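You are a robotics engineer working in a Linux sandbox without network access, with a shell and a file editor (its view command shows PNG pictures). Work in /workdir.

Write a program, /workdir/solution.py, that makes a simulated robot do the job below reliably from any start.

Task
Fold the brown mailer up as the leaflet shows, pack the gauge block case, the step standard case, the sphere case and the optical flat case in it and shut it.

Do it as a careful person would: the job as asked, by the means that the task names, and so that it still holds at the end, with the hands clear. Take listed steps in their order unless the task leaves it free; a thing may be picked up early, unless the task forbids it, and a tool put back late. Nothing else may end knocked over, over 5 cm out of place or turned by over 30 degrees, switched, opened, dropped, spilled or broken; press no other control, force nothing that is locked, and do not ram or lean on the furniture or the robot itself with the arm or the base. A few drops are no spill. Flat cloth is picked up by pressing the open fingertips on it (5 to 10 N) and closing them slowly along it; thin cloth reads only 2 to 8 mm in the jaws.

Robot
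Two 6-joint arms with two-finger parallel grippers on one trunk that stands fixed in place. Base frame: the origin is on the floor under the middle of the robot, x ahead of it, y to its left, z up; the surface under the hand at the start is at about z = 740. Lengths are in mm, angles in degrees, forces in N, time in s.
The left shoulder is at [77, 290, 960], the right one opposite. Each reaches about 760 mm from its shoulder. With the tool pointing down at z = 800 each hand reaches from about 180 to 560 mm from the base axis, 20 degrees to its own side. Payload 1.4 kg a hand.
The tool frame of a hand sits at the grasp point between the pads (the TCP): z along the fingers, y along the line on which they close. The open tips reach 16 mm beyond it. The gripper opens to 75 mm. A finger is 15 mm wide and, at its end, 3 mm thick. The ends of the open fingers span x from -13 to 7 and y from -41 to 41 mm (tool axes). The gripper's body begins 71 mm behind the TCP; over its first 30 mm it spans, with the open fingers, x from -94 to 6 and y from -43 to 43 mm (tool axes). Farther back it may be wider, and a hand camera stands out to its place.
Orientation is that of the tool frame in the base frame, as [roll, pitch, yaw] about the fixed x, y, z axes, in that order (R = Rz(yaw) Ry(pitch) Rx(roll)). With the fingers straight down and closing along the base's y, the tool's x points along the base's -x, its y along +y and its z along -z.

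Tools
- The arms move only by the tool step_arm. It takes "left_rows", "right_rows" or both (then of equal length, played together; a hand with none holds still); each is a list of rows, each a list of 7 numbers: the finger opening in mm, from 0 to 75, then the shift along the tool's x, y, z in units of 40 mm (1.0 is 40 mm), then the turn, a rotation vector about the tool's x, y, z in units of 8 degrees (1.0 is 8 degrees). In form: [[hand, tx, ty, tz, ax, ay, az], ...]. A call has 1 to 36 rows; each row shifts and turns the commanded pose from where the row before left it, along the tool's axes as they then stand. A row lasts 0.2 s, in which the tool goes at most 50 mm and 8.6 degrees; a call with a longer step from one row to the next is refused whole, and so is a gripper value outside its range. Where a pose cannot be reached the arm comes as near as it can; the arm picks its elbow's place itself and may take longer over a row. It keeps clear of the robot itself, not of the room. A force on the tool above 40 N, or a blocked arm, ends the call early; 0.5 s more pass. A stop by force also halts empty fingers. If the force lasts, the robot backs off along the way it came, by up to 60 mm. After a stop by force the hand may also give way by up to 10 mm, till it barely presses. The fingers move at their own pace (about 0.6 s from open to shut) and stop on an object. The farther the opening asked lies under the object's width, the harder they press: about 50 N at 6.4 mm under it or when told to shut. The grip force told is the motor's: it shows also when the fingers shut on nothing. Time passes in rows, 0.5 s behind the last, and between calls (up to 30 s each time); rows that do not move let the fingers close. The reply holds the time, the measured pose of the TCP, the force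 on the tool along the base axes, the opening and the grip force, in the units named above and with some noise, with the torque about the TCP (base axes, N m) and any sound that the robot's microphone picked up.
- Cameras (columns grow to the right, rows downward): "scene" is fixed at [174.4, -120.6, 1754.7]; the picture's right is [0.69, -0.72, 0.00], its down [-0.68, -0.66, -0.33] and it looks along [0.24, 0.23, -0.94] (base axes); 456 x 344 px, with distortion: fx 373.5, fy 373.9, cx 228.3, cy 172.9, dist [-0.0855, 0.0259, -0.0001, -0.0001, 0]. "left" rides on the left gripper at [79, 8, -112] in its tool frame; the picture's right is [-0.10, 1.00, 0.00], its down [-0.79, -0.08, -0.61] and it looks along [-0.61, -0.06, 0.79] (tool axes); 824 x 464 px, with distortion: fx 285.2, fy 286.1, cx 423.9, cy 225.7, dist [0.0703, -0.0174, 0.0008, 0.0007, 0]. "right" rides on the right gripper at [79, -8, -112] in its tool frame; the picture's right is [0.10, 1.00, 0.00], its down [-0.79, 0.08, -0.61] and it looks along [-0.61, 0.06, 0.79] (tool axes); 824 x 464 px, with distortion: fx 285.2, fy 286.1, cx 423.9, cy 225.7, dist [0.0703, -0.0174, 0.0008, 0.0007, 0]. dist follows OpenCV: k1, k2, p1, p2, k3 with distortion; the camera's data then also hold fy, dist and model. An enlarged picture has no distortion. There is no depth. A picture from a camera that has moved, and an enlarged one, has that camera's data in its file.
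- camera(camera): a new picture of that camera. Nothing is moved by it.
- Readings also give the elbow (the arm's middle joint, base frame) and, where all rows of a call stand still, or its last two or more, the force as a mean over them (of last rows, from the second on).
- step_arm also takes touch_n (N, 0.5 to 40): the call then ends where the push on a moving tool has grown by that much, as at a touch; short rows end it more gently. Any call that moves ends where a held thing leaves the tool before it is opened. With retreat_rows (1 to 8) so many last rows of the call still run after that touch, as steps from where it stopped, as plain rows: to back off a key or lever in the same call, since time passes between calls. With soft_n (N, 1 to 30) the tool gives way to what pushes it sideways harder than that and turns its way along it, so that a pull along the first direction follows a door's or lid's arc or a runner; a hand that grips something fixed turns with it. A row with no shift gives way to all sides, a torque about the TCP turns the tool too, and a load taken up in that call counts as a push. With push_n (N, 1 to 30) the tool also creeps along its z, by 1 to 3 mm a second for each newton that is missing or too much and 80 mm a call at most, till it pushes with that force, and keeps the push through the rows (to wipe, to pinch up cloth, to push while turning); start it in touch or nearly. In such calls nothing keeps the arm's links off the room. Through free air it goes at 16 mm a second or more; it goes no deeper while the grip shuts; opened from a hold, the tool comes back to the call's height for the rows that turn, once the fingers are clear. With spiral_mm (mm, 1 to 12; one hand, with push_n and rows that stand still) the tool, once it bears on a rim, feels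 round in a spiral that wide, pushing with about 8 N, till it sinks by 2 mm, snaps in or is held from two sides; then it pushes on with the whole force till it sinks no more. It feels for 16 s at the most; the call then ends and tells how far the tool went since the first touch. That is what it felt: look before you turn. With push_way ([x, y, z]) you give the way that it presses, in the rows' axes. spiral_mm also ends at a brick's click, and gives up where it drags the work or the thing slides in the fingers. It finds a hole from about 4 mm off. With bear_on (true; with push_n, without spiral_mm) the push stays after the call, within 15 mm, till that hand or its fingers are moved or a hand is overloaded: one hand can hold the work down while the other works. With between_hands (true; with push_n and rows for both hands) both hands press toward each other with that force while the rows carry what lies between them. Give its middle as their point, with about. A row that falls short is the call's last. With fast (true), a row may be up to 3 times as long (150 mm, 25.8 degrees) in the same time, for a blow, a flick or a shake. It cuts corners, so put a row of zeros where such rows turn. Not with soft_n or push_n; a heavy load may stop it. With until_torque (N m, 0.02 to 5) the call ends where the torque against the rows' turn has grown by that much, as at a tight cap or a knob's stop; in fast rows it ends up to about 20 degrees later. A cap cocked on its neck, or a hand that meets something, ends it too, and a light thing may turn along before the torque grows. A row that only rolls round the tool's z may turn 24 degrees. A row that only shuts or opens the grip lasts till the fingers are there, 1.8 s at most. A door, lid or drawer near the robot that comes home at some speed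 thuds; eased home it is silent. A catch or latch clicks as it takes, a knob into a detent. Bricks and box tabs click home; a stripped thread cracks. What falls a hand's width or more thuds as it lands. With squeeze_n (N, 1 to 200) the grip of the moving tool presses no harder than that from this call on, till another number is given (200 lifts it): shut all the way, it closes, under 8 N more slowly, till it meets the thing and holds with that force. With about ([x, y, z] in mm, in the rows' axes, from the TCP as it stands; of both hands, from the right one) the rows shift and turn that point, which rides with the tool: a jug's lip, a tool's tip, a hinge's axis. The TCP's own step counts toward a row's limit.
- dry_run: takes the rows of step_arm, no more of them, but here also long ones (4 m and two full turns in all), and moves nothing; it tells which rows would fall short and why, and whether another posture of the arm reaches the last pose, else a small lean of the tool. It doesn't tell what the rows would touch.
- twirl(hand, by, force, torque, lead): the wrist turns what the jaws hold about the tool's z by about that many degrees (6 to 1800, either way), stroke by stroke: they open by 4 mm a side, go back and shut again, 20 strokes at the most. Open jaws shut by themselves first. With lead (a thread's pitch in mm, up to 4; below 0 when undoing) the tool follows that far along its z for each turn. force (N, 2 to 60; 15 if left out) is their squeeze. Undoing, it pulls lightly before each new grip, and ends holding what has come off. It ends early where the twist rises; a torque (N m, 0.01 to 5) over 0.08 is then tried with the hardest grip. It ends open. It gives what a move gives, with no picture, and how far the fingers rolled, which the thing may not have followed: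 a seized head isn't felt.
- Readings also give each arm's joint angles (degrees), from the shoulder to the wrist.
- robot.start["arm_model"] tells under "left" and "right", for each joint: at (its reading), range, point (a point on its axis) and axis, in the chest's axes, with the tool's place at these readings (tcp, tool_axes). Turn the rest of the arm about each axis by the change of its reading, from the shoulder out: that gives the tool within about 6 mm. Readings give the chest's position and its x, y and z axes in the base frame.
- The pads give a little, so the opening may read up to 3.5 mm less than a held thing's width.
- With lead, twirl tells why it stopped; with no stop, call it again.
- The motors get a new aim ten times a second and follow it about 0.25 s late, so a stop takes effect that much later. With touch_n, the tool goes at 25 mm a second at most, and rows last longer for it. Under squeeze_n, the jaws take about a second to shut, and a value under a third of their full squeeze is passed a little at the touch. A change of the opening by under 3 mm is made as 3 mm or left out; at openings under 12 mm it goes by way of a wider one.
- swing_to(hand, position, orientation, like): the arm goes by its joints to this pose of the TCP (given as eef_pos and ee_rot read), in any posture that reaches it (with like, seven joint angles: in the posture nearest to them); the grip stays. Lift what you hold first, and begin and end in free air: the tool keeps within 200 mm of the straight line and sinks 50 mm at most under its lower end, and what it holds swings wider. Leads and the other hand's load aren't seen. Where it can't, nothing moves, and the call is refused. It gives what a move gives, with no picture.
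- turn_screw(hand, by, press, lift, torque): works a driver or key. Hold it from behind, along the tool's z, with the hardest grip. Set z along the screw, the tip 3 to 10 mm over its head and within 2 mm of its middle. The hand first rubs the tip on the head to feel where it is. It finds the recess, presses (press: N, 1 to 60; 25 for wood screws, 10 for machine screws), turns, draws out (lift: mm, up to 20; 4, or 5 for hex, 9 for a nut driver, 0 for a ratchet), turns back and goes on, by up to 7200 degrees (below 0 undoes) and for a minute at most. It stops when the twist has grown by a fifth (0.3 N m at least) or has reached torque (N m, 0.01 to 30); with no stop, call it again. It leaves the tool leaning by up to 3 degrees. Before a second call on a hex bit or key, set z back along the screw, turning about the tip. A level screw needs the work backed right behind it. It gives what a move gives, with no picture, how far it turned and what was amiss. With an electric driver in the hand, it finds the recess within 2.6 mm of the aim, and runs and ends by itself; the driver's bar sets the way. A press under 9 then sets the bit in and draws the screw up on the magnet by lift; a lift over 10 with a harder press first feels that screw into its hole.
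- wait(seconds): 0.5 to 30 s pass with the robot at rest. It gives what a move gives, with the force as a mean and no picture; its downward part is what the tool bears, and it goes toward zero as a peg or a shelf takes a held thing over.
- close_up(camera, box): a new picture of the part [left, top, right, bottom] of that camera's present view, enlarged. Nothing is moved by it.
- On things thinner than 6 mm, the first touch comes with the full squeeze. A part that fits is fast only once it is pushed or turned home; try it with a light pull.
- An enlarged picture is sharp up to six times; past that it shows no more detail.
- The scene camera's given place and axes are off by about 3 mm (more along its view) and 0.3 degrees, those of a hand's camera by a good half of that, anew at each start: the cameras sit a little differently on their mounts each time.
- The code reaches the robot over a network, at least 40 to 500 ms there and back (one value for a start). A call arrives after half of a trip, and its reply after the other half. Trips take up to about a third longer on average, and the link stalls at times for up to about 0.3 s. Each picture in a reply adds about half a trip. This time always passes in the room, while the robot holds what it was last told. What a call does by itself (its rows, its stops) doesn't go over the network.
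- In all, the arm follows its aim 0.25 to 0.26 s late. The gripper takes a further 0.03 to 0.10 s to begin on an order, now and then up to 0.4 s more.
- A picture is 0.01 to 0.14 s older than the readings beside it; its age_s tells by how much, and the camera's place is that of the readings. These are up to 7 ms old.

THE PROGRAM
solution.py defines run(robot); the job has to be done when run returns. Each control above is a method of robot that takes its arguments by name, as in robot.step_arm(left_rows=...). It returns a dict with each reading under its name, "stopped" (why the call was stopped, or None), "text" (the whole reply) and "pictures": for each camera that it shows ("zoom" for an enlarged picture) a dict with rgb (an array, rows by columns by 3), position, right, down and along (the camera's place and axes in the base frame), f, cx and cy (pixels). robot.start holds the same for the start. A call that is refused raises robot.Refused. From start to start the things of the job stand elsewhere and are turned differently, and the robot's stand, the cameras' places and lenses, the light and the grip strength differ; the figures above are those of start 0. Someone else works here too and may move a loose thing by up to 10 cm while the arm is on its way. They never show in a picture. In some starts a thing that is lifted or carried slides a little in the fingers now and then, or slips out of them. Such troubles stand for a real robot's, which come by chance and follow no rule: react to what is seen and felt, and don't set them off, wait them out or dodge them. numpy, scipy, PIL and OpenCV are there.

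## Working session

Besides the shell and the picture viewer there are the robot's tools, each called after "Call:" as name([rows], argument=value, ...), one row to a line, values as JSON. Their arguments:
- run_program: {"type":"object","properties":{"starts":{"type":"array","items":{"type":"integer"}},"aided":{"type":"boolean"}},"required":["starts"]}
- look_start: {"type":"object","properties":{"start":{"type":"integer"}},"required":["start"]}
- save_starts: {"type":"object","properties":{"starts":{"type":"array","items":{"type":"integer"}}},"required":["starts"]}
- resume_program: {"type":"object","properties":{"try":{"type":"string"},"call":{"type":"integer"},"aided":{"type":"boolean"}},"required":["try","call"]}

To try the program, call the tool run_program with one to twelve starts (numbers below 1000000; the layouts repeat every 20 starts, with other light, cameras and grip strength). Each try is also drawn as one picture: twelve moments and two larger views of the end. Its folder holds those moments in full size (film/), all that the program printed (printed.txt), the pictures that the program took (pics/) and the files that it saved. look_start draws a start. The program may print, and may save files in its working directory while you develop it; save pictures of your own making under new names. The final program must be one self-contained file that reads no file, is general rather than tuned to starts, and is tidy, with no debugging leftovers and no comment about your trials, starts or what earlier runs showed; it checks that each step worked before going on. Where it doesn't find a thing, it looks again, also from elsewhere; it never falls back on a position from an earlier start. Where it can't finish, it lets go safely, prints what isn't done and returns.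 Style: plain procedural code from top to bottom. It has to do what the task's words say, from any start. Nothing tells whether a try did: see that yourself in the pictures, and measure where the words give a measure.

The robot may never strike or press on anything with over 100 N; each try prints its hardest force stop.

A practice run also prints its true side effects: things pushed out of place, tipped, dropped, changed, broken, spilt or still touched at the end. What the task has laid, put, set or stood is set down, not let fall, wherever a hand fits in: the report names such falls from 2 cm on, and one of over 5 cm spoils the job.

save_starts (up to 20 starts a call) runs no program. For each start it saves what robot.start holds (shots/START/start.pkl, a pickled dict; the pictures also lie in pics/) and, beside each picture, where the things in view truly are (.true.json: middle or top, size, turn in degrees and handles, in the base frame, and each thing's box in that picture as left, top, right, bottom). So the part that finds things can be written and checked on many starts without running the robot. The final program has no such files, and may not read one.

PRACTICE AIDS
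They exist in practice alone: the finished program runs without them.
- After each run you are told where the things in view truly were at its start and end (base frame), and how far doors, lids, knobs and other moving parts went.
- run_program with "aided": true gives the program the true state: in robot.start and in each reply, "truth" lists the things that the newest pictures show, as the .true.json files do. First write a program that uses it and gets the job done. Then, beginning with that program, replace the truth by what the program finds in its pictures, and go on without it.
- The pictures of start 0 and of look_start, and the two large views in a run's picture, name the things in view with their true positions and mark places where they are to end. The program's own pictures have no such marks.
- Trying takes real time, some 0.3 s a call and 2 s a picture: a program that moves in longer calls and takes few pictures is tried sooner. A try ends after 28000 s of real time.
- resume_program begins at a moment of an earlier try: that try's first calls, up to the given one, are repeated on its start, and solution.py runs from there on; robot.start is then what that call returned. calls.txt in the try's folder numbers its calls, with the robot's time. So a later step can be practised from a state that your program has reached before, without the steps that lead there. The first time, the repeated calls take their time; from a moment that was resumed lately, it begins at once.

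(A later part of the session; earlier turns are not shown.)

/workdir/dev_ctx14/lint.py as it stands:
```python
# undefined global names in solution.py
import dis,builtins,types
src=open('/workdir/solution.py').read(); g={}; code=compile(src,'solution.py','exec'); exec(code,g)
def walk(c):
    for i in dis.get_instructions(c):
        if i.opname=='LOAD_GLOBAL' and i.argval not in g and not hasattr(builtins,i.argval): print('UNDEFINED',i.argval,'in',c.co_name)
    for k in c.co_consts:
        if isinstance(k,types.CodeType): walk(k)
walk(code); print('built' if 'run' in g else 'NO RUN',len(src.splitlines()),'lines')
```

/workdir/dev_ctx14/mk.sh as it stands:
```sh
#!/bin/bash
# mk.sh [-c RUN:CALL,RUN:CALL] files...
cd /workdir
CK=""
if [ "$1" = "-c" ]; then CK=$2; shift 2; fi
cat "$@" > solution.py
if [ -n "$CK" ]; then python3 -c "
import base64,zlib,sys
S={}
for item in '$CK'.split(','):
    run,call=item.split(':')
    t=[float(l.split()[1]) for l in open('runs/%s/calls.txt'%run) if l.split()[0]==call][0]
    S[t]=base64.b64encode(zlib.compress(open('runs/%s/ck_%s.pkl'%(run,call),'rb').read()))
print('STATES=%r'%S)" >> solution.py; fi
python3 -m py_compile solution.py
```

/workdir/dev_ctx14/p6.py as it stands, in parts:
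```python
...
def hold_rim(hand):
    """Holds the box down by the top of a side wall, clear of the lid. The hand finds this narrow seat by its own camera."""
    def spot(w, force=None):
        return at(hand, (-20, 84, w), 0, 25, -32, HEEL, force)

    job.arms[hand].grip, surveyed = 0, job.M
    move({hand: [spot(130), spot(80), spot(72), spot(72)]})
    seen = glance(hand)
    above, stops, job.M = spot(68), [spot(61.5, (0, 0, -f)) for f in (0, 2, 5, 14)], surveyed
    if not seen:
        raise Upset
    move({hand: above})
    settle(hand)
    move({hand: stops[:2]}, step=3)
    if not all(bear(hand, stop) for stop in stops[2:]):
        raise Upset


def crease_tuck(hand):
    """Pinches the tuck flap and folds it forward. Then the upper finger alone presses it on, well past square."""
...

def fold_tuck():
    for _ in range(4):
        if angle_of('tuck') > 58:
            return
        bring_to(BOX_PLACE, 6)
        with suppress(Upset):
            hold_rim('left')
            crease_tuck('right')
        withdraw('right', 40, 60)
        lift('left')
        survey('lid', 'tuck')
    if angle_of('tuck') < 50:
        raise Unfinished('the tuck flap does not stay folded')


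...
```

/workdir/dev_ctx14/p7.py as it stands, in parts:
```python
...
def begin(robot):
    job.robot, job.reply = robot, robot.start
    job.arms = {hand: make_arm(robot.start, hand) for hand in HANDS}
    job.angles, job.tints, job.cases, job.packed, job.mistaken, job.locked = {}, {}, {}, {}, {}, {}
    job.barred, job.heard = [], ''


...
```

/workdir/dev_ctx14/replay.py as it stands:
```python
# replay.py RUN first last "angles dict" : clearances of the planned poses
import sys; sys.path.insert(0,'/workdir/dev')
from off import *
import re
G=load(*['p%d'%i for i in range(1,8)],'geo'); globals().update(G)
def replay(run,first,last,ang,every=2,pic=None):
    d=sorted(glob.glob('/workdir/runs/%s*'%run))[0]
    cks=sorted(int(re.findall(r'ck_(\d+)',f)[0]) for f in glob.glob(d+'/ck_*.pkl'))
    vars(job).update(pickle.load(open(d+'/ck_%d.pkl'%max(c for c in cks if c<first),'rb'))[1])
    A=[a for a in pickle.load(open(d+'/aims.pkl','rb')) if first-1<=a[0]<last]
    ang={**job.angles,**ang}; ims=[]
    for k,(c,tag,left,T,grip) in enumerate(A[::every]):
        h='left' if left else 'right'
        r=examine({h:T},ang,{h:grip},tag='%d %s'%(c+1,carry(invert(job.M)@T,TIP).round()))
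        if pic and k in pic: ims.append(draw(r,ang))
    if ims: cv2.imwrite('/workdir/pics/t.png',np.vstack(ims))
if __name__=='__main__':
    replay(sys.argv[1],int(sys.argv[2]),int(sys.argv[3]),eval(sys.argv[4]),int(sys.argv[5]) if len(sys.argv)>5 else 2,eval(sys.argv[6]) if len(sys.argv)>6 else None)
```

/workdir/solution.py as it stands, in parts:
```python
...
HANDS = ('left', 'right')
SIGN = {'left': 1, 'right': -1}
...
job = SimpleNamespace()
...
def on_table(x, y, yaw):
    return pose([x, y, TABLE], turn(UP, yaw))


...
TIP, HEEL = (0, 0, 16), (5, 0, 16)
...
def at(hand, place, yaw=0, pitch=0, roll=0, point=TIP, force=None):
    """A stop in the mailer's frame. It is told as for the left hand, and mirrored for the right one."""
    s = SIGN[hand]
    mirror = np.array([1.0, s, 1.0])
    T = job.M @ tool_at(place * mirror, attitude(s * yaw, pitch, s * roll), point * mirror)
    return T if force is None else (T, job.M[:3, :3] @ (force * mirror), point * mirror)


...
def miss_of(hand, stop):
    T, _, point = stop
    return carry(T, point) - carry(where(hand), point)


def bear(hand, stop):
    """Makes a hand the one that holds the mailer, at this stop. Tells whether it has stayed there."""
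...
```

```bash
cd /workdir && python3 - <<'E'
p='dev/p6.py'; s=open(p).read()
def rep(s,a,b):
    assert s.count(a)==1,a
    return s.replace(a,b)
s=rep(s,'''    """Holds the box down by the top of a side wall, clear of the lid. The hand finds this narrow seat by its own camera."""
    def spot(w, force=None):
        return at(hand, (-20, 84, w), 0, 25, -32, HEEL, force)
''','''    """Holds the box down by the top of a side wall, clear of the lid. The hand finds this narrow seat by its own camera.
    Where it slips off to one side, it aims further to the other from then on."""
    def spot(w, force=None):
        return at(hand, (-20, 84 + job.rim_shift[hand], w), 0, 25, -32, HEEL, force)
''')
s=rep(s,'''    if not all(bear(hand, stop) for stop in stops[2:]):
        raise Upset
''','''    if not all(bear(hand, stop) for stop in stops[2:]):
        slip = -SIGN[hand] * job.M[:3, 1] @ miss_of(hand, stops[-1])
        job.rim_shift[hand] = np.clip(job.rim_shift[hand] - 3 * np.sign(slip), -6, 6)
        raise Upset
''')
s=rep(s,'''def fold_tuck():
    for _ in range(4):''','''def fold_tuck():
    for _ in range(7):''')
open(p,'w').write(s)
p='dev/p7.py'; s=open(p).read()
s=rep(s,"    job.barred, job.heard = [], ''\n","    job.barred, job.heard, job.rim_shift = [], '', dict.fromkeys(HANDS, 0)\n")
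open(p,'w').write(s)
E
grep -n "begin\|restore\|barred" dev/fuzz.py dev/replay.py | head; dev/mk.sh dev/p[0-9].py && python3 dev/lint.py && diff final_v1.py solution.py
python3 - <<'E'
# unit check of the retry's direction, with the motion stubbed out
import sys; sys.path.insert(0,'/workdir')
import numpy as np, solution as S
from types import SimpleNamespace
for hand in S.HANDS:
    for out in (34,-12):
        S.job.M=S.on_table(408,-8,3); S.job.arms={hand:SimpleNamespace(grip=0)}; S.job.rim_shift=dict.fromkeys(S.HANDS,0)
        S.move=lambda *a,**k:True; S.glance=lambda h:True; S.settle=lambda *a:None
        S.where=lambda h:S.at(h,(-40,84+out,20),0,25,-32,S.HEEL)
        try: S.hold_rim(hand)
        except S.Upset: print(hand,'slipped outward by',out,'-> shift',S.job.rim_shift[hand])
E
```

```text
dev/fuzz.py:70:    robot=Robot(random.choice([.02,.06,.15])); begin(robot); arms=job.arms
built 1962 lines
1754c1754,1755
<     """Holds the box down by the top of a side wall, clear of the lid. The hand finds this narrow seat by its own camera."""
---
>     """Holds the box down by the top of a side wall, clear of the lid. The hand finds this narrow seat by its own camera.
>     Where it slips off to one side, it aims further to the other from then on."""
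1756c1757
<         return at(hand, (-20, 84, w), 0, 25, -32, HEEL, force)
---
>         return at(hand, (-20, 84 + job.rim_shift[hand], w), 0, 25, -32, HEEL, force)
1767a1769,1770
>         slip = -SIGN[hand] * job.M[:3, 1] @ miss_of(hand, stops[-1])
>         job.rim_shift[hand] = np.clip(job.rim_shift[hand] - 3 * np.sign(slip), -6, 6)
1798c1801
<     for _ in range(4):
---
>     for _ in range(7):
1937c1940
<     job.barred, job.heard = [], ''
---
>     job.barred, job.heard, job.rim_shift = [], '', dict.fromkeys(HANDS, 0)
left slipped outward by 34 -> shift -3.0
left slipped outward by -12 -> shift 3.0
right slipped outward by 34 -> shift -3.0
right slipped outward by -12 -> shift 3.0
```

View /workdir/pics/in.png

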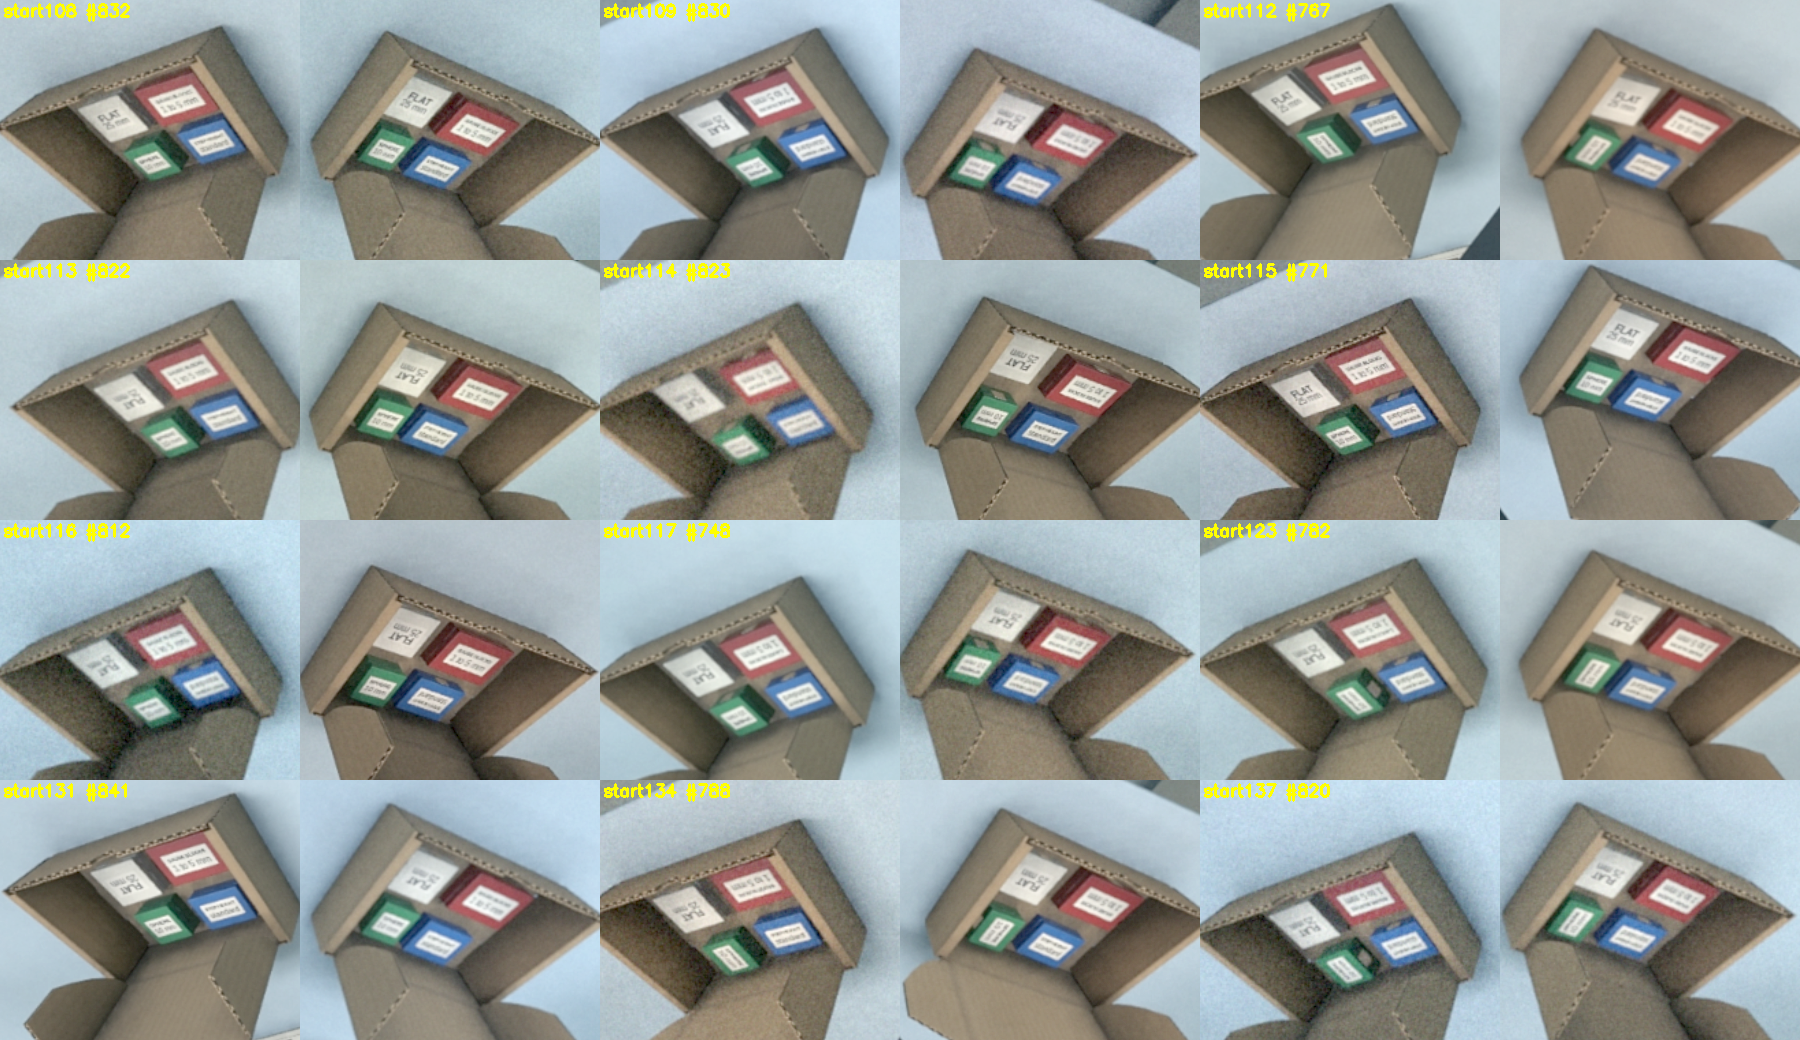

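Call:
run_program(starts=[115,135,200,202,204,206,207,209,211,213,216,218], aided=false)

```text
start 115: the program ran to its end; ended at 1360 s after 742 calls; force stops 0; side effects: none; picture: runs/092_start115/film.png
truly, at the start (base frame, mm): brown mailer middle [411.0, 53.0, 741.0], turned -100.0 degrees; gauge block case middle [491.0, 397.0, 750.0], turned 151.0 degrees; brown mailer inside top [415.0, 52.0, 743.0], turned -100.0 degrees; step standard case middle [605.0, 333.0, 749.0], turned -104.0 degrees; sphere case middle [564.0, -347.0, 752.0], turned 48.0 degrees; optical flat case middle [535.0, -230.0, 749.0], turned 142.0 degrees; scratched gold lens middle [395.0, -500.0, 750.0], turned -90.0 degrees; brown mailer left front ear middle [350.0, 174.0, 741.0], turned to -0.0 degrees (shut 90.0, open 0.0); brown mailer left outer wall middle [432.0, 168.0, 741.0], turned to -0.0 degrees (shut 90.0, open 0.0); brown mailer left wall top middle [437.0, 200.0, 741.0], turned to 0.0 degrees (shut 90.0, open 0.0); blue lens middle [415.0, -420.0, 750.0], turned -90.0 degrees; brown mailer left inner wall middle [443.0, 232.0, 741.0], turned to 0.0 degrees (shut 90.0, open 0.0); brown mailer front wall middle [329.0, 67.0, 741.0], turned to 0.0 degrees (shut 90.0, open 0.0); red stop ring middle [495.0, -420.0, 750.0], turned -90.0 degrees; brown mailer left back ear middle [510.0, 145.0, 741.0], turned to 0.0 degrees (shut 90.0, open 0.0); brown mailer back wall middle [493.0, 38.0, 741.0], turned to -0.0 degrees (shut 90.0, open 0.0)
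truly, at the end (base frame, mm): brown mailer right wall top middle [391.0, -89.0, 800.0], turned to 87.6 degrees (shut 90.0, open 0.0); brown mailer left wall top middle [397.0, 81.0, 800.0], turned to 83.2 degrees (shut 90.0, open 0.0); brown mailer right outer wall middle [391.0, -92.0, 771.0], turned to 89.6 degrees (shut 90.0, open 0.0); brown mailer right lid wing middle [392.0, -80.0, 776.0], turned to 92.6 degrees (shut 90.0, open 0.0); brown mailer right inner wall middle [392.0, -86.0, 771.0], turned to 92.6 degrees (shut 90.0, open 0.0); brown mailer left outer wall middle [397.0, 85.0, 771.0], turned to 89.6 degrees (shut 90.0, open 0.0); brown mailer left lid wing middle [398.0, 73.0, 776.0], turned to 89.8 degrees (shut 90.0, open 0.0); brown mailer left inner wall middle [397.0, 77.0, 772.0], turned to 96.0 degrees (shut 90.0, open 0.0); brown mailer lid middle [395.0, -4.0, 797.0], turned to 91.2 degrees (shut 90.0, open 0.0); brown mailer front wall middle [340.0, -2.0, 770.0], turned to 89.1 degrees (shut 90.0, open 0.0); brown mailer tuck flap middle [343.0, -2.0, 769.0], turned to 88.3 degrees (shut 90.0, open 0.0); brown mailer back wall middle [448.0, -6.0, 771.0], turned to 91.3 degrees (shut 90.0, open 0.0); blue lens middle [415.0, -420.0, 750.0], turned -90.0 degrees; red stop ring middle [495.0, -420.0, 750.0], turned -90.0 degrees; probe hood middle [585.0, -420.0, 772.0], turned -90.0 degrees; scratched gold lens middle [395.0, -500.0, 750.0], turned -90.0 degrees
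truly, parts that move: brown mailer left front ear turns from 90 (shut) to 0 (open) degrees: -0 at the start, -10.7 to 150.9 on the way, 89.5 at the end; brown mailer left outer wall turns from 90 (shut) to 0 (open) degrees: -0 at the start, -0 to 90.4 on the way, 89.6 at the end; brown mailer left wall top turns from 90 (shut) to 0 (open) degrees: 0 at the start, -0.2 to 102.1 on the way, 83.2 at the end; brown mailer left inner wall turns from 90 (shut) to 0 (open) degrees: 0 at the start, -8.6 to 109.4 on the way, 96 at the end; brown mailer front wall turns from 90 (shut) to 0 (open) degrees: 0 at the start, 0 to 138.8 on the way, 89.1 at the end; brown mailer left back ear turns from 90 (shut) to 0 (open) degrees: 0 at the start, -10.6 to 145.9 on the way, 89.5 at the end; brown mailer back wall turns from 90 (shut) to 0 (open) degrees: -0 at the start, -0 to 139.1 on the way, 91.3 at the end; brown mailer right inner wall turns from 90 (shut) to 0 (open) degrees: 0 at the start, 0 to 111.3 on the way, 92.6 at the end
The mailer is folded, packed and shut.

start 135: the program ran to its end; ended at 1375 s after 765 calls; force stops 0; side effects: none; picture: runs/092_start135/film.png
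truly, at the start (base frame, mm): brown mailer middle [411.0, 53.0, 741.0], turned -100.0 degrees; gauge block case middle [491.0, 397.0, 750.0], turned 151.0 degrees; brown mailer inside top [415.0, 52.0, 743.0], turned -100.0 degrees; step standard case middle [605.0, 333.0, 749.0], turned -104.0 degrees; sphere case middle [564.0, -347.0, 752.0], turned 48.0 degrees; optical flat case middle [535.0, -230.0, 749.0], turned 142.0 degrees; brown mailer left front ear middle [350.0, 174.0, 741.0], turned to -0.0 degrees (shut 90.0, open 0.0); brown mailer left wall top middle [437.0, 200.0, 741.0], turned to 0.0 degrees (shut 90.0, open 0.0); brown mailer left outer wall middle [432.0, 168.0, 741.0], turned to -0.0 degrees (shut 90.0, open 0.0); brown mailer left inner wall middle [443.0, 232.0, 741.0], turned to 0.0 degrees (shut 90.0, open 0.0); brown mailer front wall middle [329.0, 67.0, 741.0], turned to 0.0 degrees (shut 90.0, open 0.0); brown mailer right front ear middle [311.0, -40.0, 741.0], turned to -0.0 degrees (shut 90.0, open 0.0); brown mailer left back ear middle [510.0, 145.0, 741.0], turned to 0.0 degrees (shut 90.0, open 0.0); brown mailer right wall top middle [384.0, -95.0, 741.0], turned to 0.0 degrees (shut 90.0, open 0.0); brown mailer right inner wall middle [379.0, -126.0, 741.0], turned to 0.0 degrees (shut 90.0, open 0.0); brown mailer right outer wall middle [390.0, -63.0, 741.0], turned to -0.0 degrees (shut 90.0, open 0.0)
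truly, at the end (base frame, mm): brown mailer left wall top middle [403.0, 70.0, 800.0], turned to 82.0 degrees (shut 90.0, open 0.0); brown mailer right wall top middle [413.0, -100.0, 799.0], turned to 94.8 degrees (shut 90.0, open 0.0); brown mailer right outer wall middle [413.0, -104.0, 771.0], turned to 89.6 degrees (shut 90.0, open 0.0); brown mailer left outer wall middle [403.0, 73.0, 771.0], turned to 89.6 degrees (shut 90.0, open 0.0); brown mailer left lid wing middle [404.0, 62.0, 776.0], turned to 89.0 degrees (shut 90.0, open 0.0); brown mailer right lid wing middle [413.0, -91.0, 776.0], turned to 93.2 degrees (shut 90.0, open 0.0); brown mailer left inner wall middle [403.0, 66.0, 772.0], turned to 97.2 degrees (shut 90.0, open 0.0); brown mailer right inner wall middle [413.0, -97.0, 770.0], turned to 85.2 degrees (shut 90.0, open 0.0); brown mailer lid middle [409.0, -15.0, 797.0], turned to 91.4 degrees (shut 90.0, open 0.0); blue lens middle [415.0, -420.0, 750.0], turned -90.0 degrees; brown mailer front wall middle [354.0, -18.0, 770.0], turned to 89.3 degrees (shut 90.0, open 0.0); brown mailer tuck flap middle [357.0, -18.0, 769.0], turned to 88.1 degrees (shut 90.0, open 0.0); brown mailer back wall middle [461.0, -12.0, 771.0], turned to 91.1 degrees (shut 90.0, open 0.0); red stop ring middle [495.0, -420.0, 750.0], turned -90.0 degrees; probe hood middle [585.0, -420.0, 772.0], turned -90.0 degrees; scratched gold lens middle [395.0, -500.0, 750.0], turned -90.0 degrees
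truly, parts that move: brown mailer left front ear turns from 90 (shut) to 0 (open) degrees: -0 at the start, -9.9 to 148.9 on the way, 89.5 at the end; brown mailer left wall top turns from 90 (shut) to 0 (open) degrees: 0 at the start, -0.2 to 105.1 on the way, 82 at the end; brown mailer left outer wall turns from 90 (shut) to 0 (open) degrees: -0 at the start, -0 to 90.4 on the way, 89.6 at the end; brown mailer left inner wall turns from 90 (shut) to 0 (open) degrees: 0 at the start, -6.4 to 108.1 on the way, 97.2 at the end; brown mailer front wall turns from 90 (shut) to 0 (open) degrees: 0 at the start, 0 to 138.2 on the way, 89.3 at the end; brown mailer right front ear turns from 90 (shut) to 0 (open) degrees: -0 at the start, -6.7 to 155.5 on the way, 89.5 at the end; brown mailer left back ear turns from 90 (shut) to 0 (open) degrees: 0 at the start, -11.1 to 148.7 on the way, 89.5 at the end; brown mailer right wall top turns from 90 (shut) to 0 (open) degrees: 0 at the start, -0.3 to 106.8 on the way, 94.8 at the end
The mailer is folded, packed and shut.

start 200: the program ran to its end; ended at 1437 s after 786 calls; force stops 1, the hardest at 40 N; side effects: none; picture: runs/092_start200/film.png
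truly, at the start (base frame, mm): brown mailer middle [403.0, 18.0, 741.0], turned -92.0 degrees; gauge block case middle [297.0, 298.0, 750.0], turned -86.0 degrees; brown mailer inside top [407.0, 18.0, 743.0], turned -92.0 degrees; step standard case middle [411.0, 315.0, 749.0], turned 153.0 degrees; sphere case middle [566.0, -237.0, 752.0], turned 96.0 degrees; optical flat case middle [372.0, -298.0, 749.0], turned -82.0 degrees; brown mailer left front ear middle [326.0, 130.0, 741.0], turned to -0.0 degrees (shut 90.0, open 0.0); brown mailer left outer wall middle [408.0, 136.0, 741.0], turned to -0.0 degrees (shut 90.0, open 0.0); brown mailer front wall middle [321.0, 22.0, 741.0], turned to 0.0 degrees (shut 90.0, open 0.0); brown mailer left wall top middle [410.0, 168.0, 741.0], turned to 0.0 degrees (shut 90.0, open 0.0); brown mailer left inner wall middle [411.0, 200.0, 741.0], turned to 0.0 degrees (shut 90.0, open 0.0); brown mailer right front ear middle [317.0, -87.0, 741.0], turned to -0.0 degrees (shut 90.0, open 0.0); brown mailer right wall top middle [397.0, -132.0, 741.0], turned to 0.0 degrees (shut 90.0, open 0.0); brown mailer right inner wall middle [395.0, -163.0, 741.0], turned to 0.0 degrees (shut 90.0, open 0.0); brown mailer right outer wall middle [398.0, -99.0, 741.0], turned to -0.0 degrees (shut 90.0, open 0.0); brown mailer left back ear middle [489.0, 123.0, 741.0], turned to 0.0 degrees (shut 90.0, open 0.0)
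truly, at the end (base frame, mm): brown mailer left wall top middle [410.0, 83.0, 800.0], turned to 83.6 degrees (shut 90.0, open 0.0); brown mailer right wall top middle [399.0, -87.0, 800.0], turned to 82.1 degrees (shut 90.0, open 0.0); brown mailer left outer wall middle [410.0, 86.0, 771.0], turned to 89.5 degrees (shut 90.0, open 0.0); brown mailer right outer wall middle [399.0, -90.0, 771.0], turned to 89.6 degrees (shut 90.0, open 0.0); brown mailer left lid wing middle [410.0, 75.0, 776.0], turned to 89.0 degrees (shut 90.0, open 0.0); brown mailer left inner wall middle [410.0, 79.0, 772.0], turned to 95.7 degrees (shut 90.0, open 0.0); brown mailer right lid wing middle [401.0, -79.0, 776.0], turned to 89.0 degrees (shut 90.0, open 0.0); brown mailer right inner wall middle [399.0, -83.0, 772.0], turned to 97.1 degrees (shut 90.0, open 0.0); brown mailer lid middle [405.0, -2.0, 797.0], turned to 91.5 degrees (shut 90.0, open 0.0); brown mailer front wall middle [350.0, 1.0, 770.0], turned to 89.4 degrees (shut 90.0, open 0.0); brown mailer tuck flap middle [353.0, 1.0, 769.0], turned to 88.0 degrees (shut 90.0, open 0.0); blue lens middle [365.0, -420.0, 750.0], turned -90.0 degrees; brown mailer back wall middle [458.0, -5.0, 771.0], turned to 91.0 degrees (shut 90.0, open 0.0); red stop ring middle [445.0, -420.0, 750.0], turned -90.0 degrees; probe hood middle [535.0, -420.0, 772.0], turned -90.0 degrees
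truly, parts that move: brown mailer left front ear turns from 90 (shut) to 0 (open) degrees: -0 at the start, -8.3 to 149.4 on the way, 89.5 at the end; brown mailer left outer wall turns from 90 (shut) to 0 (open) degrees: -0 at the start, -0 to 90.4 on the way, 89.5 at the end; brown mailer front wall turns from 90 (shut) to 0 (open) degrees: 0 at the start, 0 to 138.3 on the way, 89.4 at the end; brown mailer left wall top turns from 90 (shut) to 0 (open) degrees: 0 at the start, -0.2 to 106.1 on the way, 83.6 at the end; brown mailer left inner wall turns from 90 (shut) to 0 (open) degrees: 0 at the start, -8.5 to 110.7 on the way, 95.7 at the end; brown mailer right front ear turns from 90 (shut) to 0 (open) degrees: -0 at the start, -6.9 to 148.1 on the way, 89.5 at the end; brown mailer right wall top turns from 90 (shut) to 0 (open) degrees: 0 at the start, -0.2 to 105 on the way, 82.1 at the end; brown mailer right inner wall turns from 90 (shut) to 0 (open) degrees: 0 at the start, -8.1 to 112.1 on the way, 97.1 at the end
The mailer is folded, packed and shut.

start 202: the program ran to its end; ended at 1530 s after 773 calls; force stops 0; side effects: none; picture: runs/092_start202/film.png
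truly, at the start (base frame, mm): brown mailer middle [463.0, 101.0, 741.0], turned -83.0 degrees; gauge block case middle [345.0, 267.0, 750.0], turned 139.0 degrees; brown mailer inside top [467.0, 101.0, 743.0], turned -83.0 degrees; step standard case middle [524.0, 384.0, 749.0], turned 92.0 degrees; sphere case middle [443.0, -165.0, 752.0], turned 70.0 degrees; optical flat case middle [645.0, -184.0, 749.0], turned 129.0 degrees; scratched gold lens middle [395.0, -500.0, 750.0], turned -90.0 degrees; blue lens middle [415.0, -420.0, 750.0], turned -90.0 degrees; brown mailer left front ear middle [368.0, 198.0, 741.0], turned to -0.0 degrees (shut 90.0, open 0.0); brown mailer left wall top middle [444.0, 250.0, 741.0], turned to 0.0 degrees (shut 90.0, open 0.0); brown mailer left inner wall middle [440.0, 281.0, 741.0], turned to 0.0 degrees (shut 90.0, open 0.0); brown mailer left outer wall middle [448.0, 217.0, 741.0], turned to -0.0 degrees (shut 90.0, open 0.0); red stop ring middle [495.0, -420.0, 750.0], turned -90.0 degrees; brown mailer front wall middle [381.0, 91.0, 741.0], turned to 0.0 degrees (shut 90.0, open 0.0); brown mailer left back ear middle [530.0, 219.0, 741.0], turned to 0.0 degrees (shut 90.0, open 0.0); probe hood middle [585.0, -420.0, 772.0], turned -90.0 degrees
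truly, at the end (base frame, mm): brown mailer middle [403.0, -16.0, 741.0], turned -89.0 degrees; brown mailer right wall top middle [405.0, -102.0, 800.0], turned to 89.4 degrees (shut 90.0, open 0.0); brown mailer left wall top middle [401.0, 69.0, 800.0], turned to 81.2 degrees (shut 90.0, open 0.0); brown mailer right outer wall middle [405.0, -105.0, 771.0], turned to 89.6 degrees (shut 90.0, open 0.0); brown mailer right inner wall middle [405.0, -98.0, 771.0], turned to 90.7 degrees (shut 90.0, open 0.0); brown mailer right lid wing middle [405.0, -91.0, 776.0], turned to 96.5 degrees (shut 90.0, open 0.0); brown mailer left outer wall middle [401.0, 72.0, 771.0], turned to 89.6 degrees (shut 90.0, open 0.0); brown mailer left lid wing middle [402.0, 61.0, 776.0], turned to 89.0 degrees (shut 90.0, open 0.0); brown mailer left inner wall middle [401.0, 65.0, 772.0], turned to 98.0 degrees (shut 90.0, open 0.0); brown mailer lid middle [403.0, -16.0, 797.0], turned to 91.2 degrees (shut 90.0, open 0.0); blue lens middle [415.0, -420.0, 750.0], turned -90.0 degrees; brown mailer front wall middle [349.0, -17.0, 770.0], turned to 89.2 degrees (shut 90.0, open 0.0); brown mailer tuck flap middle [352.0, -17.0, 770.0], turned to 88.4 degrees (shut 90.0, open 0.0); brown mailer back wall middle [456.0, -15.0, 771.0], turned to 91.2 degrees (shut 90.0, open 0.0); red stop ring middle [495.0, -420.0, 750.0], turned -90.0 degrees; probe hood middle [585.0, -420.0, 772.0], turned -90.0 degrees
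truly, parts that move: brown mailer left front ear turns from 90 (shut) to 0 (open) degrees: -0 at the start, -9.7 to 149.1 on the way, 89.5 at the end; brown mailer left wall top turns from 90 (shut) to 0 (open) degrees: 0 at the start, -0.2 to 99.9 on the way, 81.2 at the end; brown mailer left inner wall turns from 90 (shut) to 0 (open) degrees: 0 at the start, -3.4 to 108.4 on the way, 98 at the end; brown mailer left outer wall turns from 90 (shut) to 0 (open) degrees: -0 at the start, -0.1 to 90.4 on the way, 89.6 at the end; brown mailer front wall turns from 90 (shut) to 0 (open) degrees: 0 at the start, 0 to 138.8 on the way, 89.2 at the end; brown mailer left back ear turns from 90 (shut) to 0 (open) degrees: 0 at the start, -10.6 to 144 on the way, 89.5 at the end; brown mailer back wall turns from 90 (shut) to 0 (open) degrees: -0 at the start, -0 to 139 on the way, 91.2 at the end; brown mailer left lid wing turns from 90 (shut) to 0 (open) degrees: 0 at the start, 0 to 146.5 on the way, 89 at the end
The mailer is folded, packed and shut.

start 204: the program ran to its end; ended at 1549 s after 884 calls; force stops 0; side effects: none; picture: runs/092_start204/film.png
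truly, at the start (base frame, mm): brown mailer middle [409.0, 10.0, 741.0], turned -88.0 degrees; gauge block case middle [371.0, 354.0, 750.0], turned 110.0 degrees; brown mailer inside top [413.0, 10.0, 743.0], turned -88.0 degrees; step standard case middle [445.0, 391.0, 749.0], turned 45.0 degrees; sphere case middle [321.0, -342.0, 752.0], turned 1.0 degrees; optical flat case middle [535.0, -208.0, 749.0], turned -69.0 degrees; scratched gold lens middle [345.0, -500.0, 750.0], turned -90.0 degrees; brown mailer left wall top middle [403.0, 160.0, 741.0], turned to 0.0 degrees (shut 90.0, open 0.0); brown mailer left inner wall middle [401.0, 191.0, 741.0], turned to 0.0 degrees (shut 90.0, open 0.0); brown mailer left outer wall middle [404.0, 127.0, 741.0], turned to -0.0 degrees (shut 90.0, open 0.0); blue lens middle [365.0, -420.0, 750.0], turned -90.0 degrees; brown mailer left front ear middle [323.0, 115.0, 741.0], turned to -0.0 degrees (shut 90.0, open 0.0); red stop ring middle [445.0, -420.0, 750.0], turned -90.0 degrees; brown mailer left back ear middle [486.0, 122.0, 741.0], turned to 0.0 degrees (shut 90.0, open 0.0); brown mailer front wall middle [326.0, 6.0, 741.0], turned to 0.0 degrees (shut 90.0, open 0.0); probe hood middle [535.0, -420.0, 772.0], turned -90.0 degrees
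truly, at the end (base frame, mm): brown mailer left wall top middle [370.0, 79.0, 800.0], turned to 82.1 degrees (shut 90.0, open 0.0); brown mailer right wall top middle [381.0, -91.0, 800.0], turned to 82.6 degrees (shut 90.0, open 0.0); brown mailer left outer wall middle [370.0, 82.0, 771.0], turned to 89.6 degrees (shut 90.0, open 0.0); brown mailer left lid wing middle [371.0, 71.0, 776.0], turned to 89.0 degrees (shut 90.0, open 0.0); brown mailer left inner wall middle [371.0, 75.0, 772.0], turned to 97.1 degrees (shut 90.0, open 0.0); brown mailer right outer wall middle [381.0, -94.0, 771.0], turned to 89.6 degrees (shut 90.0, open 0.0); brown mailer right lid wing middle [381.0, -83.0, 776.0], turned to 89.0 degrees (shut 90.0, open 0.0); brown mailer right front ear middle [350.0, -93.0, 769.0], turned to 89.5 degrees (shut 90.0, open 0.0); brown mailer right inner wall middle [381.0, -87.0, 772.0], turned to 96.6 degrees (shut 90.0, open 0.0); brown mailer lid middle [376.0, -6.0, 797.0], turned to 91.2 degrees (shut 90.0, open 0.0); blue lens middle [365.0, -420.0, 750.0], turned -90.0 degrees; brown mailer back wall middle [429.0, -3.0, 771.0], turned to 91.3 degrees (shut 90.0, open 0.0); brown mailer tuck flap middle [324.0, -9.0, 769.0], turned to 88.3 degrees (shut 90.0, open 0.0); brown mailer front wall middle [321.0, -9.0, 770.0], turned to 89.1 degrees (shut 90.0, open 0.0); red stop ring middle [445.0, -420.0, 750.0], turned -90.0 degrees; probe hood middle [535.0, -420.0, 772.0], turned -90.0 degrees
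truly, parts that move: brown mailer left wall top turns from 90 (shut) to 0 (open) degrees: 0 at the start, -0.2 to 106.5 on the way, 82.1 at the end; brown mailer left inner wall turns from 90 (shut) to 0 (open) degrees: 0 at the start, -5.1 to 110.8 on the way, 97.1 at the end; brown mailer left outer wall turns from 90 (shut) to 0 (open) degrees: -0 at the start, -0 to 90.4 on the way, 89.6 at the end; brown mailer left front ear turns from 90 (shut) to 0 (open) degrees: -0 at the start, -10.6 to 146.7 on the way, 89.5 at the end; brown mailer left back ear turns from 90 (shut) to 0 (open) degrees: 0 at the start, -10 to 146.7 on the way, 89.5 at the end; brown mailer front wall turns from 90 (shut) to 0 (open) degrees: 0 at the start, 0 to 138.4 on the way, 89.1 at the end; brown mailer right inner wall turns from 90 (shut) to 0 (open) degrees: 0 at the start, -7.6 to 112.1 on the way, 96.6 at the end; brown mailer right wall top turns from 90 (shut) to 0 (open) degrees: 0 at the start, -0.1 to 100 on the way, 82.6 at the end
The mailer is folded, packed and shut.

start 206: the program ran to its end; ended at 1500 s after 854 calls; force stops 0; side effects: none; picture: runs/092_start206/film.png
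truly, at the start (base frame, mm): brown mailer middle [351.0, 21.0, 741.0], turned -91.0 degrees; gauge block case middle [381.0, 365.0, 750.0], turned 48.0 degrees; brown mailer inside top [355.0, 21.0, 743.0], turned -91.0 degrees; step standard case middle [498.0, 205.0, 749.0], turned 1.0 degrees; sphere case middle [339.0, -367.0, 752.0], turned -59.0 degrees; optical flat case middle [455.0, -236.0, 749.0], turned 98.0 degrees; brown mailer left front ear middle [271.0, 130.0, 741.0], turned to -0.0 degrees (shut 90.0, open 0.0); brown mailer right wall top middle [350.0, -129.0, 741.0], turned to 0.0 degrees (shut 90.0, open 0.0); brown mailer left wall top middle [353.0, 171.0, 741.0], turned to 0.0 degrees (shut 90.0, open 0.0); brown mailer left outer wall middle [352.0, 138.0, 741.0], turned to -0.0 degrees (shut 90.0, open 0.0); brown mailer right inner wall middle [350.0, -161.0, 741.0], turned to 0.0 degrees (shut 90.0, open 0.0); brown mailer right outer wall middle [350.0, -97.0, 741.0], turned to -0.0 degrees (shut 90.0, open 0.0); brown mailer left inner wall middle [353.0, 202.0, 741.0], turned to 0.0 degrees (shut 90.0, open 0.0); brown mailer right front ear middle [269.0, -87.0, 741.0], turned to -0.0 degrees (shut 90.0, open 0.0); brown mailer front wall middle [269.0, 21.0, 741.0], turned to 0.0 degrees (shut 90.0, open 0.0); brown mailer right back ear middle [432.0, -89.0, 741.0], turned to 0.0 degrees (shut 90.0, open 0.0)
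truly, at the end (base frame, mm): brown mailer left wall top middle [406.0, 67.0, 800.0], turned to 84.0 degrees (shut 90.0, open 0.0); brown mailer right wall top middle [412.0, -103.0, 800.0], turned to 81.0 degrees (shut 90.0, open 0.0); brown mailer left outer wall middle [406.0, 70.0, 771.0], turned to 89.5 degrees (shut 90.0, open 0.0); brown mailer left lid wing middle [407.0, 59.0, 776.0], turned to 89.0 degrees (shut 90.0, open 0.0); brown mailer left inner wall middle [406.0, 63.0, 772.0], turned to 95.3 degrees (shut 90.0, open 0.0); brown mailer right outer wall middle [412.0, -107.0, 771.0], turned to 89.6 degrees (shut 90.0, open 0.0); brown mailer right inner wall middle [412.0, -99.0, 772.0], turned to 98.2 degrees (shut 90.0, open 0.0); brown mailer right lid wing middle [412.0, -94.0, 776.0], turned to 93.4 degrees (shut 90.0, open 0.0); brown mailer lid middle [409.0, -18.0, 797.0], turned to 91.3 degrees (shut 90.0, open 0.0); brown mailer front wall middle [354.0, -20.0, 770.0], turned to 89.2 degrees (shut 90.0, open 0.0); brown mailer tuck flap middle [357.0, -20.0, 769.0], turned to 88.2 degrees (shut 90.0, open 0.0); brown mailer back wall middle [462.0, -16.0, 771.0], turned to 91.2 degrees (shut 90.0, open 0.0); red stop ring middle [395.0, -470.0, 750.0], turned -90.0 degrees; probe hood middle [485.0, -470.0, 772.0], turned -90.0 degrees; blue lens middle [315.0, -470.0, 750.0], turned -90.0 degrees; leaflet middle [747.0, -7.0, 873.0], turned -90.0 degrees
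truly, parts that move: brown mailer left front ear turns from 90 (shut) to 0 (open) degrees: -0 at the start, -9.1 to 148.5 on the way, 89.5 at the end; brown mailer right wall top turns from 90 (shut) to 0 (open) degrees: 0 at the start, -0.3 to 100.3 on the way, 81 at the end; brown mailer left wall top turns from 90 (shut) to 0 (open) degrees: 0 at the start, -0.2 to 109.8 on the way, 84 at the end; brown mailer left outer wall turns from 90 (shut) to 0 (open) degrees: -0 at the start, -0 to 90.4 on the way, 89.5 at the end; brown mailer right inner wall turns from 90 (shut) to 0 (open) degrees: 0 at the start, -4.6 to 111.4 on the way, 98.2 at the end; brown mailer right outer wall turns from 90 (shut) to 0 (open) degrees: -0 at the start, -0.1 to 91.3 on the way, 89.6 at the end; brown mailer left inner wall turns from 90 (shut) to 0 (open) degrees: 0 at the start, -8.6 to 110.5 on the way, 95.3 at the end; brown mailer right front ear turns from 90 (shut) to 0 (open) degrees: -0 at the start, -6.5 to 153 on the way, 89.5 at the end
The mailer is folded, packed and shut.

start 207: the program ran to its end; ended at 1662 s after 782 calls; force stops 0; side effects: none; picture: runs/092_start207/film.png
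truly, at the start (base frame, mm): brown mailer middle [309.0, 15.0, 741.0], turned -68.0 degrees; gauge block case middle [275.0, 268.0, 750.0], turned -159.0 degrees; brown mailer inside top [312.0, 16.0, 743.0], turned -68.0 degrees; step standard case middle [410.0, 301.0, 749.0], turned -40.0 degrees; sphere case middle [494.0, -179.0, 752.0], turned 74.0 degrees; optical flat case middle [297.0, -245.0, 749.0], turned 89.0 degrees; brown mailer right front ear middle [274.0, -117.0, 741.0], turned to -0.0 degrees (shut 90.0, open 0.0); brown mailer right wall top middle [365.0, -124.0, 741.0], turned to 0.0 degrees (shut 90.0, open 0.0); brown mailer right outer wall middle [353.0, -94.0, 741.0], turned to -0.0 degrees (shut 90.0, open 0.0); brown mailer right inner wall middle [377.0, -153.0, 741.0], turned to 0.0 degrees (shut 90.0, open 0.0); brown mailer left back ear middle [343.0, 146.0, 741.0], turned to 0.0 degrees (shut 90.0, open 0.0); brown mailer left wall top middle [252.0, 153.0, 741.0], turned to 0.0 degrees (shut 90.0, open 0.0); brown mailer left outer wall middle [264.0, 124.0, 741.0], turned to -0.0 degrees (shut 90.0, open 0.0); brown mailer left inner wall middle [240.0, 183.0, 741.0], turned to 0.0 degrees (shut 90.0, open 0.0); brown mailer front wall middle [232.0, -17.0, 741.0], turned to 0.0 degrees (shut 90.0, open 0.0); brown mailer right back ear middle [425.0, -55.0, 741.0], turned to 0.0 degrees (shut 90.0, open 0.0)
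truly, at the end (base frame, mm): brown mailer right wall top middle [384.0, -94.0, 800.0], turned to 82.5 degrees (shut 90.0, open 0.0); brown mailer left wall top middle [398.0, 75.0, 800.0], turned to 82.4 degrees (shut 90.0, open 0.0); brown mailer right outer wall middle [384.0, -98.0, 771.0], turned to 89.6 degrees (shut 90.0, open 0.0); brown mailer left outer wall middle [398.0, 79.0, 771.0], turned to 89.6 degrees (shut 90.0, open 0.0); brown mailer left lid wing middle [398.0, 68.0, 776.0], turned to 89.0 degrees (shut 90.0, open 0.0); brown mailer right lid wing middle [386.0, -86.0, 776.0], turned to 91.3 degrees (shut 90.0, open 0.0); brown mailer right inner wall middle [384.0, -91.0, 772.0], turned to 97.0 degrees (shut 90.0, open 0.0); brown mailer left inner wall middle [398.0, 72.0, 772.0], turned to 96.9 degrees (shut 90.0, open 0.0); brown mailer lid middle [392.0, -10.0, 797.0], turned to 91.4 degrees (shut 90.0, open 0.0); brown mailer front wall middle [337.0, -5.0, 770.0], turned to 89.3 degrees (shut 90.0, open 0.0); brown mailer tuck flap middle [340.0, -5.0, 769.0], turned to 88.2 degrees (shut 90.0, open 0.0); brown mailer back wall middle [444.0, -14.0, 771.0], turned to 91.1 degrees (shut 90.0, open 0.0); probe hood middle [435.0, -470.0, 772.0], turned -90.0 degrees; red stop ring middle [345.0, -470.0, 750.0], turned -90.0 degrees; blue lens middle [265.0, -470.0, 750.0], turned -90.0 degrees; leaflet middle [699.0, 24.0, 873.0], turned -90.0 degrees
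truly, parts that move: brown mailer right front ear turns from 90 (shut) to 0 (open) degrees: -0 at the start, -7.2 to 154.6 on the way, 89.5 at the end; brown mailer right wall top turns from 90 (shut) to 0 (open) degrees: 0 at the start, -0.3 to 102.2 on the way, 82.5 at the end; brown mailer right outer wall turns from 90 (shut) to 0 (open) degrees: -0 at the start, -0 to 91 on the way, 89.6 at the end; brown mailer right inner wall turns from 90 (shut) to 0 (open) degrees: 0 at the start, -3.7 to 110.8 on the way, 97 at the end; brown mailer left back ear turns from 90 (shut) to 0 (open) degrees: 0 at the start, -10.6 to 151.2 on the way, 89.5 at the end; brown mailer left wall top turns from 90 (shut) to 0 (open) degrees: 0 at the start, -0.2 to 106.2 on the way, 82.4 at the end; brown mailer left outer wall turns from 90 (shut) to 0 (open) degrees: -0 at the start, -0 to 90.4 on the way, 89.6 at the end; brown mailer left inner wall turns from 90 (shut) to 0 (open) degrees: 0 at the start, -8.3 to 106.5 on the way, 96.9 at the end
The mailer is folded, packed and shut.

start 209: the program ran to its end; ended at 1344 s after 753 calls; force stops 0; side effects: none; picture: runs/092_start209/film.png
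truly, at the start (base frame, mm): brown mailer middle [457.0, 136.0, 741.0], turned -85.0 degrees; gauge block case middle [460.0, 476.0, 750.0], turned -59.0 degrees; brown mailer inside top [461.0, 137.0, 743.0], turned -85.0 degrees; step standard case middle [346.0, 323.0, 749.0], turned -115.0 degrees; sphere case middle [537.0, -274.0, 752.0], turned -94.0 degrees; optical flat case middle [463.0, -247.0, 749.0], turned -160.0 degrees; brown mailer left front ear middle [366.0, 238.0, 741.0], turned to -0.0 degrees (shut 90.0, open 0.0); brown mailer front wall middle [374.0, 129.0, 741.0], turned to 0.0 degrees (shut 90.0, open 0.0); brown mailer left outer wall middle [447.0, 253.0, 741.0], turned to -0.0 degrees (shut 90.0, open 0.0); brown mailer left wall top middle [444.0, 286.0, 741.0], turned to 0.0 degrees (shut 90.0, open 0.0); brown mailer right front ear middle [385.0, 21.0, 741.0], turned to -0.0 degrees (shut 90.0, open 0.0); brown mailer left inner wall middle [441.0, 317.0, 741.0], turned to 0.0 degrees (shut 90.0, open 0.0); brown mailer right inner wall middle [472.0, -45.0, 741.0], turned to 0.0 degrees (shut 90.0, open 0.0); brown mailer right wall top middle [469.0, -13.0, 741.0], turned to 0.0 degrees (shut 90.0, open 0.0); brown mailer left back ear middle [529.0, 251.0, 741.0], turned to 0.0 degrees (shut 90.0, open 0.0); brown mailer right outer wall middle [467.0, 19.0, 741.0], turned to -0.0 degrees (shut 90.0, open 0.0)
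truly, at the end (base frame, mm): brown mailer left wall top middle [398.0, 58.0, 800.0], turned to 86.5 degrees (shut 90.0, open 0.0); brown mailer right wall top middle [396.0, -113.0, 799.0], turned to 92.3 degrees (shut 90.0, open 0.0); brown mailer left outer wall middle [398.0, 61.0, 771.0], turned to 89.5 degrees (shut 90.0, open 0.0); brown mailer right outer wall middle [396.0, -116.0, 771.0], turned to 89.5 degrees (shut 90.0, open 0.0); brown mailer left inner wall middle [398.0, 54.0, 771.0], turned to 93.2 degrees (shut 90.0, open 0.0); brown mailer left lid wing middle [398.0, 47.0, 776.0], turned to 96.6 degrees (shut 90.0, open 0.0); brown mailer right lid wing middle [397.0, -103.0, 776.0], turned to 95.9 degrees (shut 90.0, open 0.0); brown mailer right inner wall middle [396.0, -109.0, 771.0], turned to 87.0 degrees (shut 90.0, open 0.0); blue lens middle [415.0, -370.0, 750.0], turned -90.0 degrees; brown mailer lid middle [397.0, -28.0, 797.0], turned to 91.4 degrees (shut 90.0, open 0.0); red stop ring middle [495.0, -370.0, 750.0], turned -90.0 degrees; brown mailer front wall middle [342.0, -27.0, 770.0], turned to 89.3 degrees (shut 90.0, open 0.0); brown mailer tuck flap middle [345.0, -27.0, 769.0], turned to 88.2 degrees (shut 90.0, open 0.0); brown mailer back wall middle [450.0, -28.0, 771.0], turned to 91.1 degrees (shut 90.0, open 0.0); scratched gold lens middle [395.0, -450.0, 750.0], turned -90.0 degrees; probe hood middle [585.0, -370.0, 772.0], turned -90.0 degrees
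truly, parts that move: brown mailer left front ear turns from 90 (shut) to 0 (open) degrees: -0 at the start, -8.9 to 152.4 on the way, 89.5 at the end; brown mailer front wall turns from 90 (shut) to 0 (open) degrees: 0 at the start, 0 to 138.5 on the way, 89.3 at the end; brown mailer left outer wall turns from 90 (shut) to 0 (open) degrees: -0 at the start, -0 to 90.4 on the way, 89.5 at the end; brown mailer left wall top turns from 90 (shut) to 0 (open) degrees: 0 at the start, -0.4 to 103.4 on the way, 86.5 at the end; brown mailer right front ear turns from 90 (shut) to 0 (open) degrees: -0 at the start, -7.5 to 152 on the way, 89.5 at the end; brown mailer left inner wall turns from 90 (shut) to 0 (open) degrees: 0 at the start, -7.9 to 109.3 on the way, 93.2 at the end; brown mailer right inner wall turns from 90 (shut) to 0 (open) degrees: 0 at the start, -9.9 to 112.1 on the way, 87 at the end; brown mailer right wall top turns from 90 (shut) to 0 (open) degrees: 0 at the start, -0.4 to 103.9 on the way, 92.3 at the end
The mailer is folded, packed and shut.

start 211: the program ran to its end; ended at 1650 s after 900 calls; force stops 2, the hardest at 40 N; side effects: none; picture: runs/092_start211/film.png
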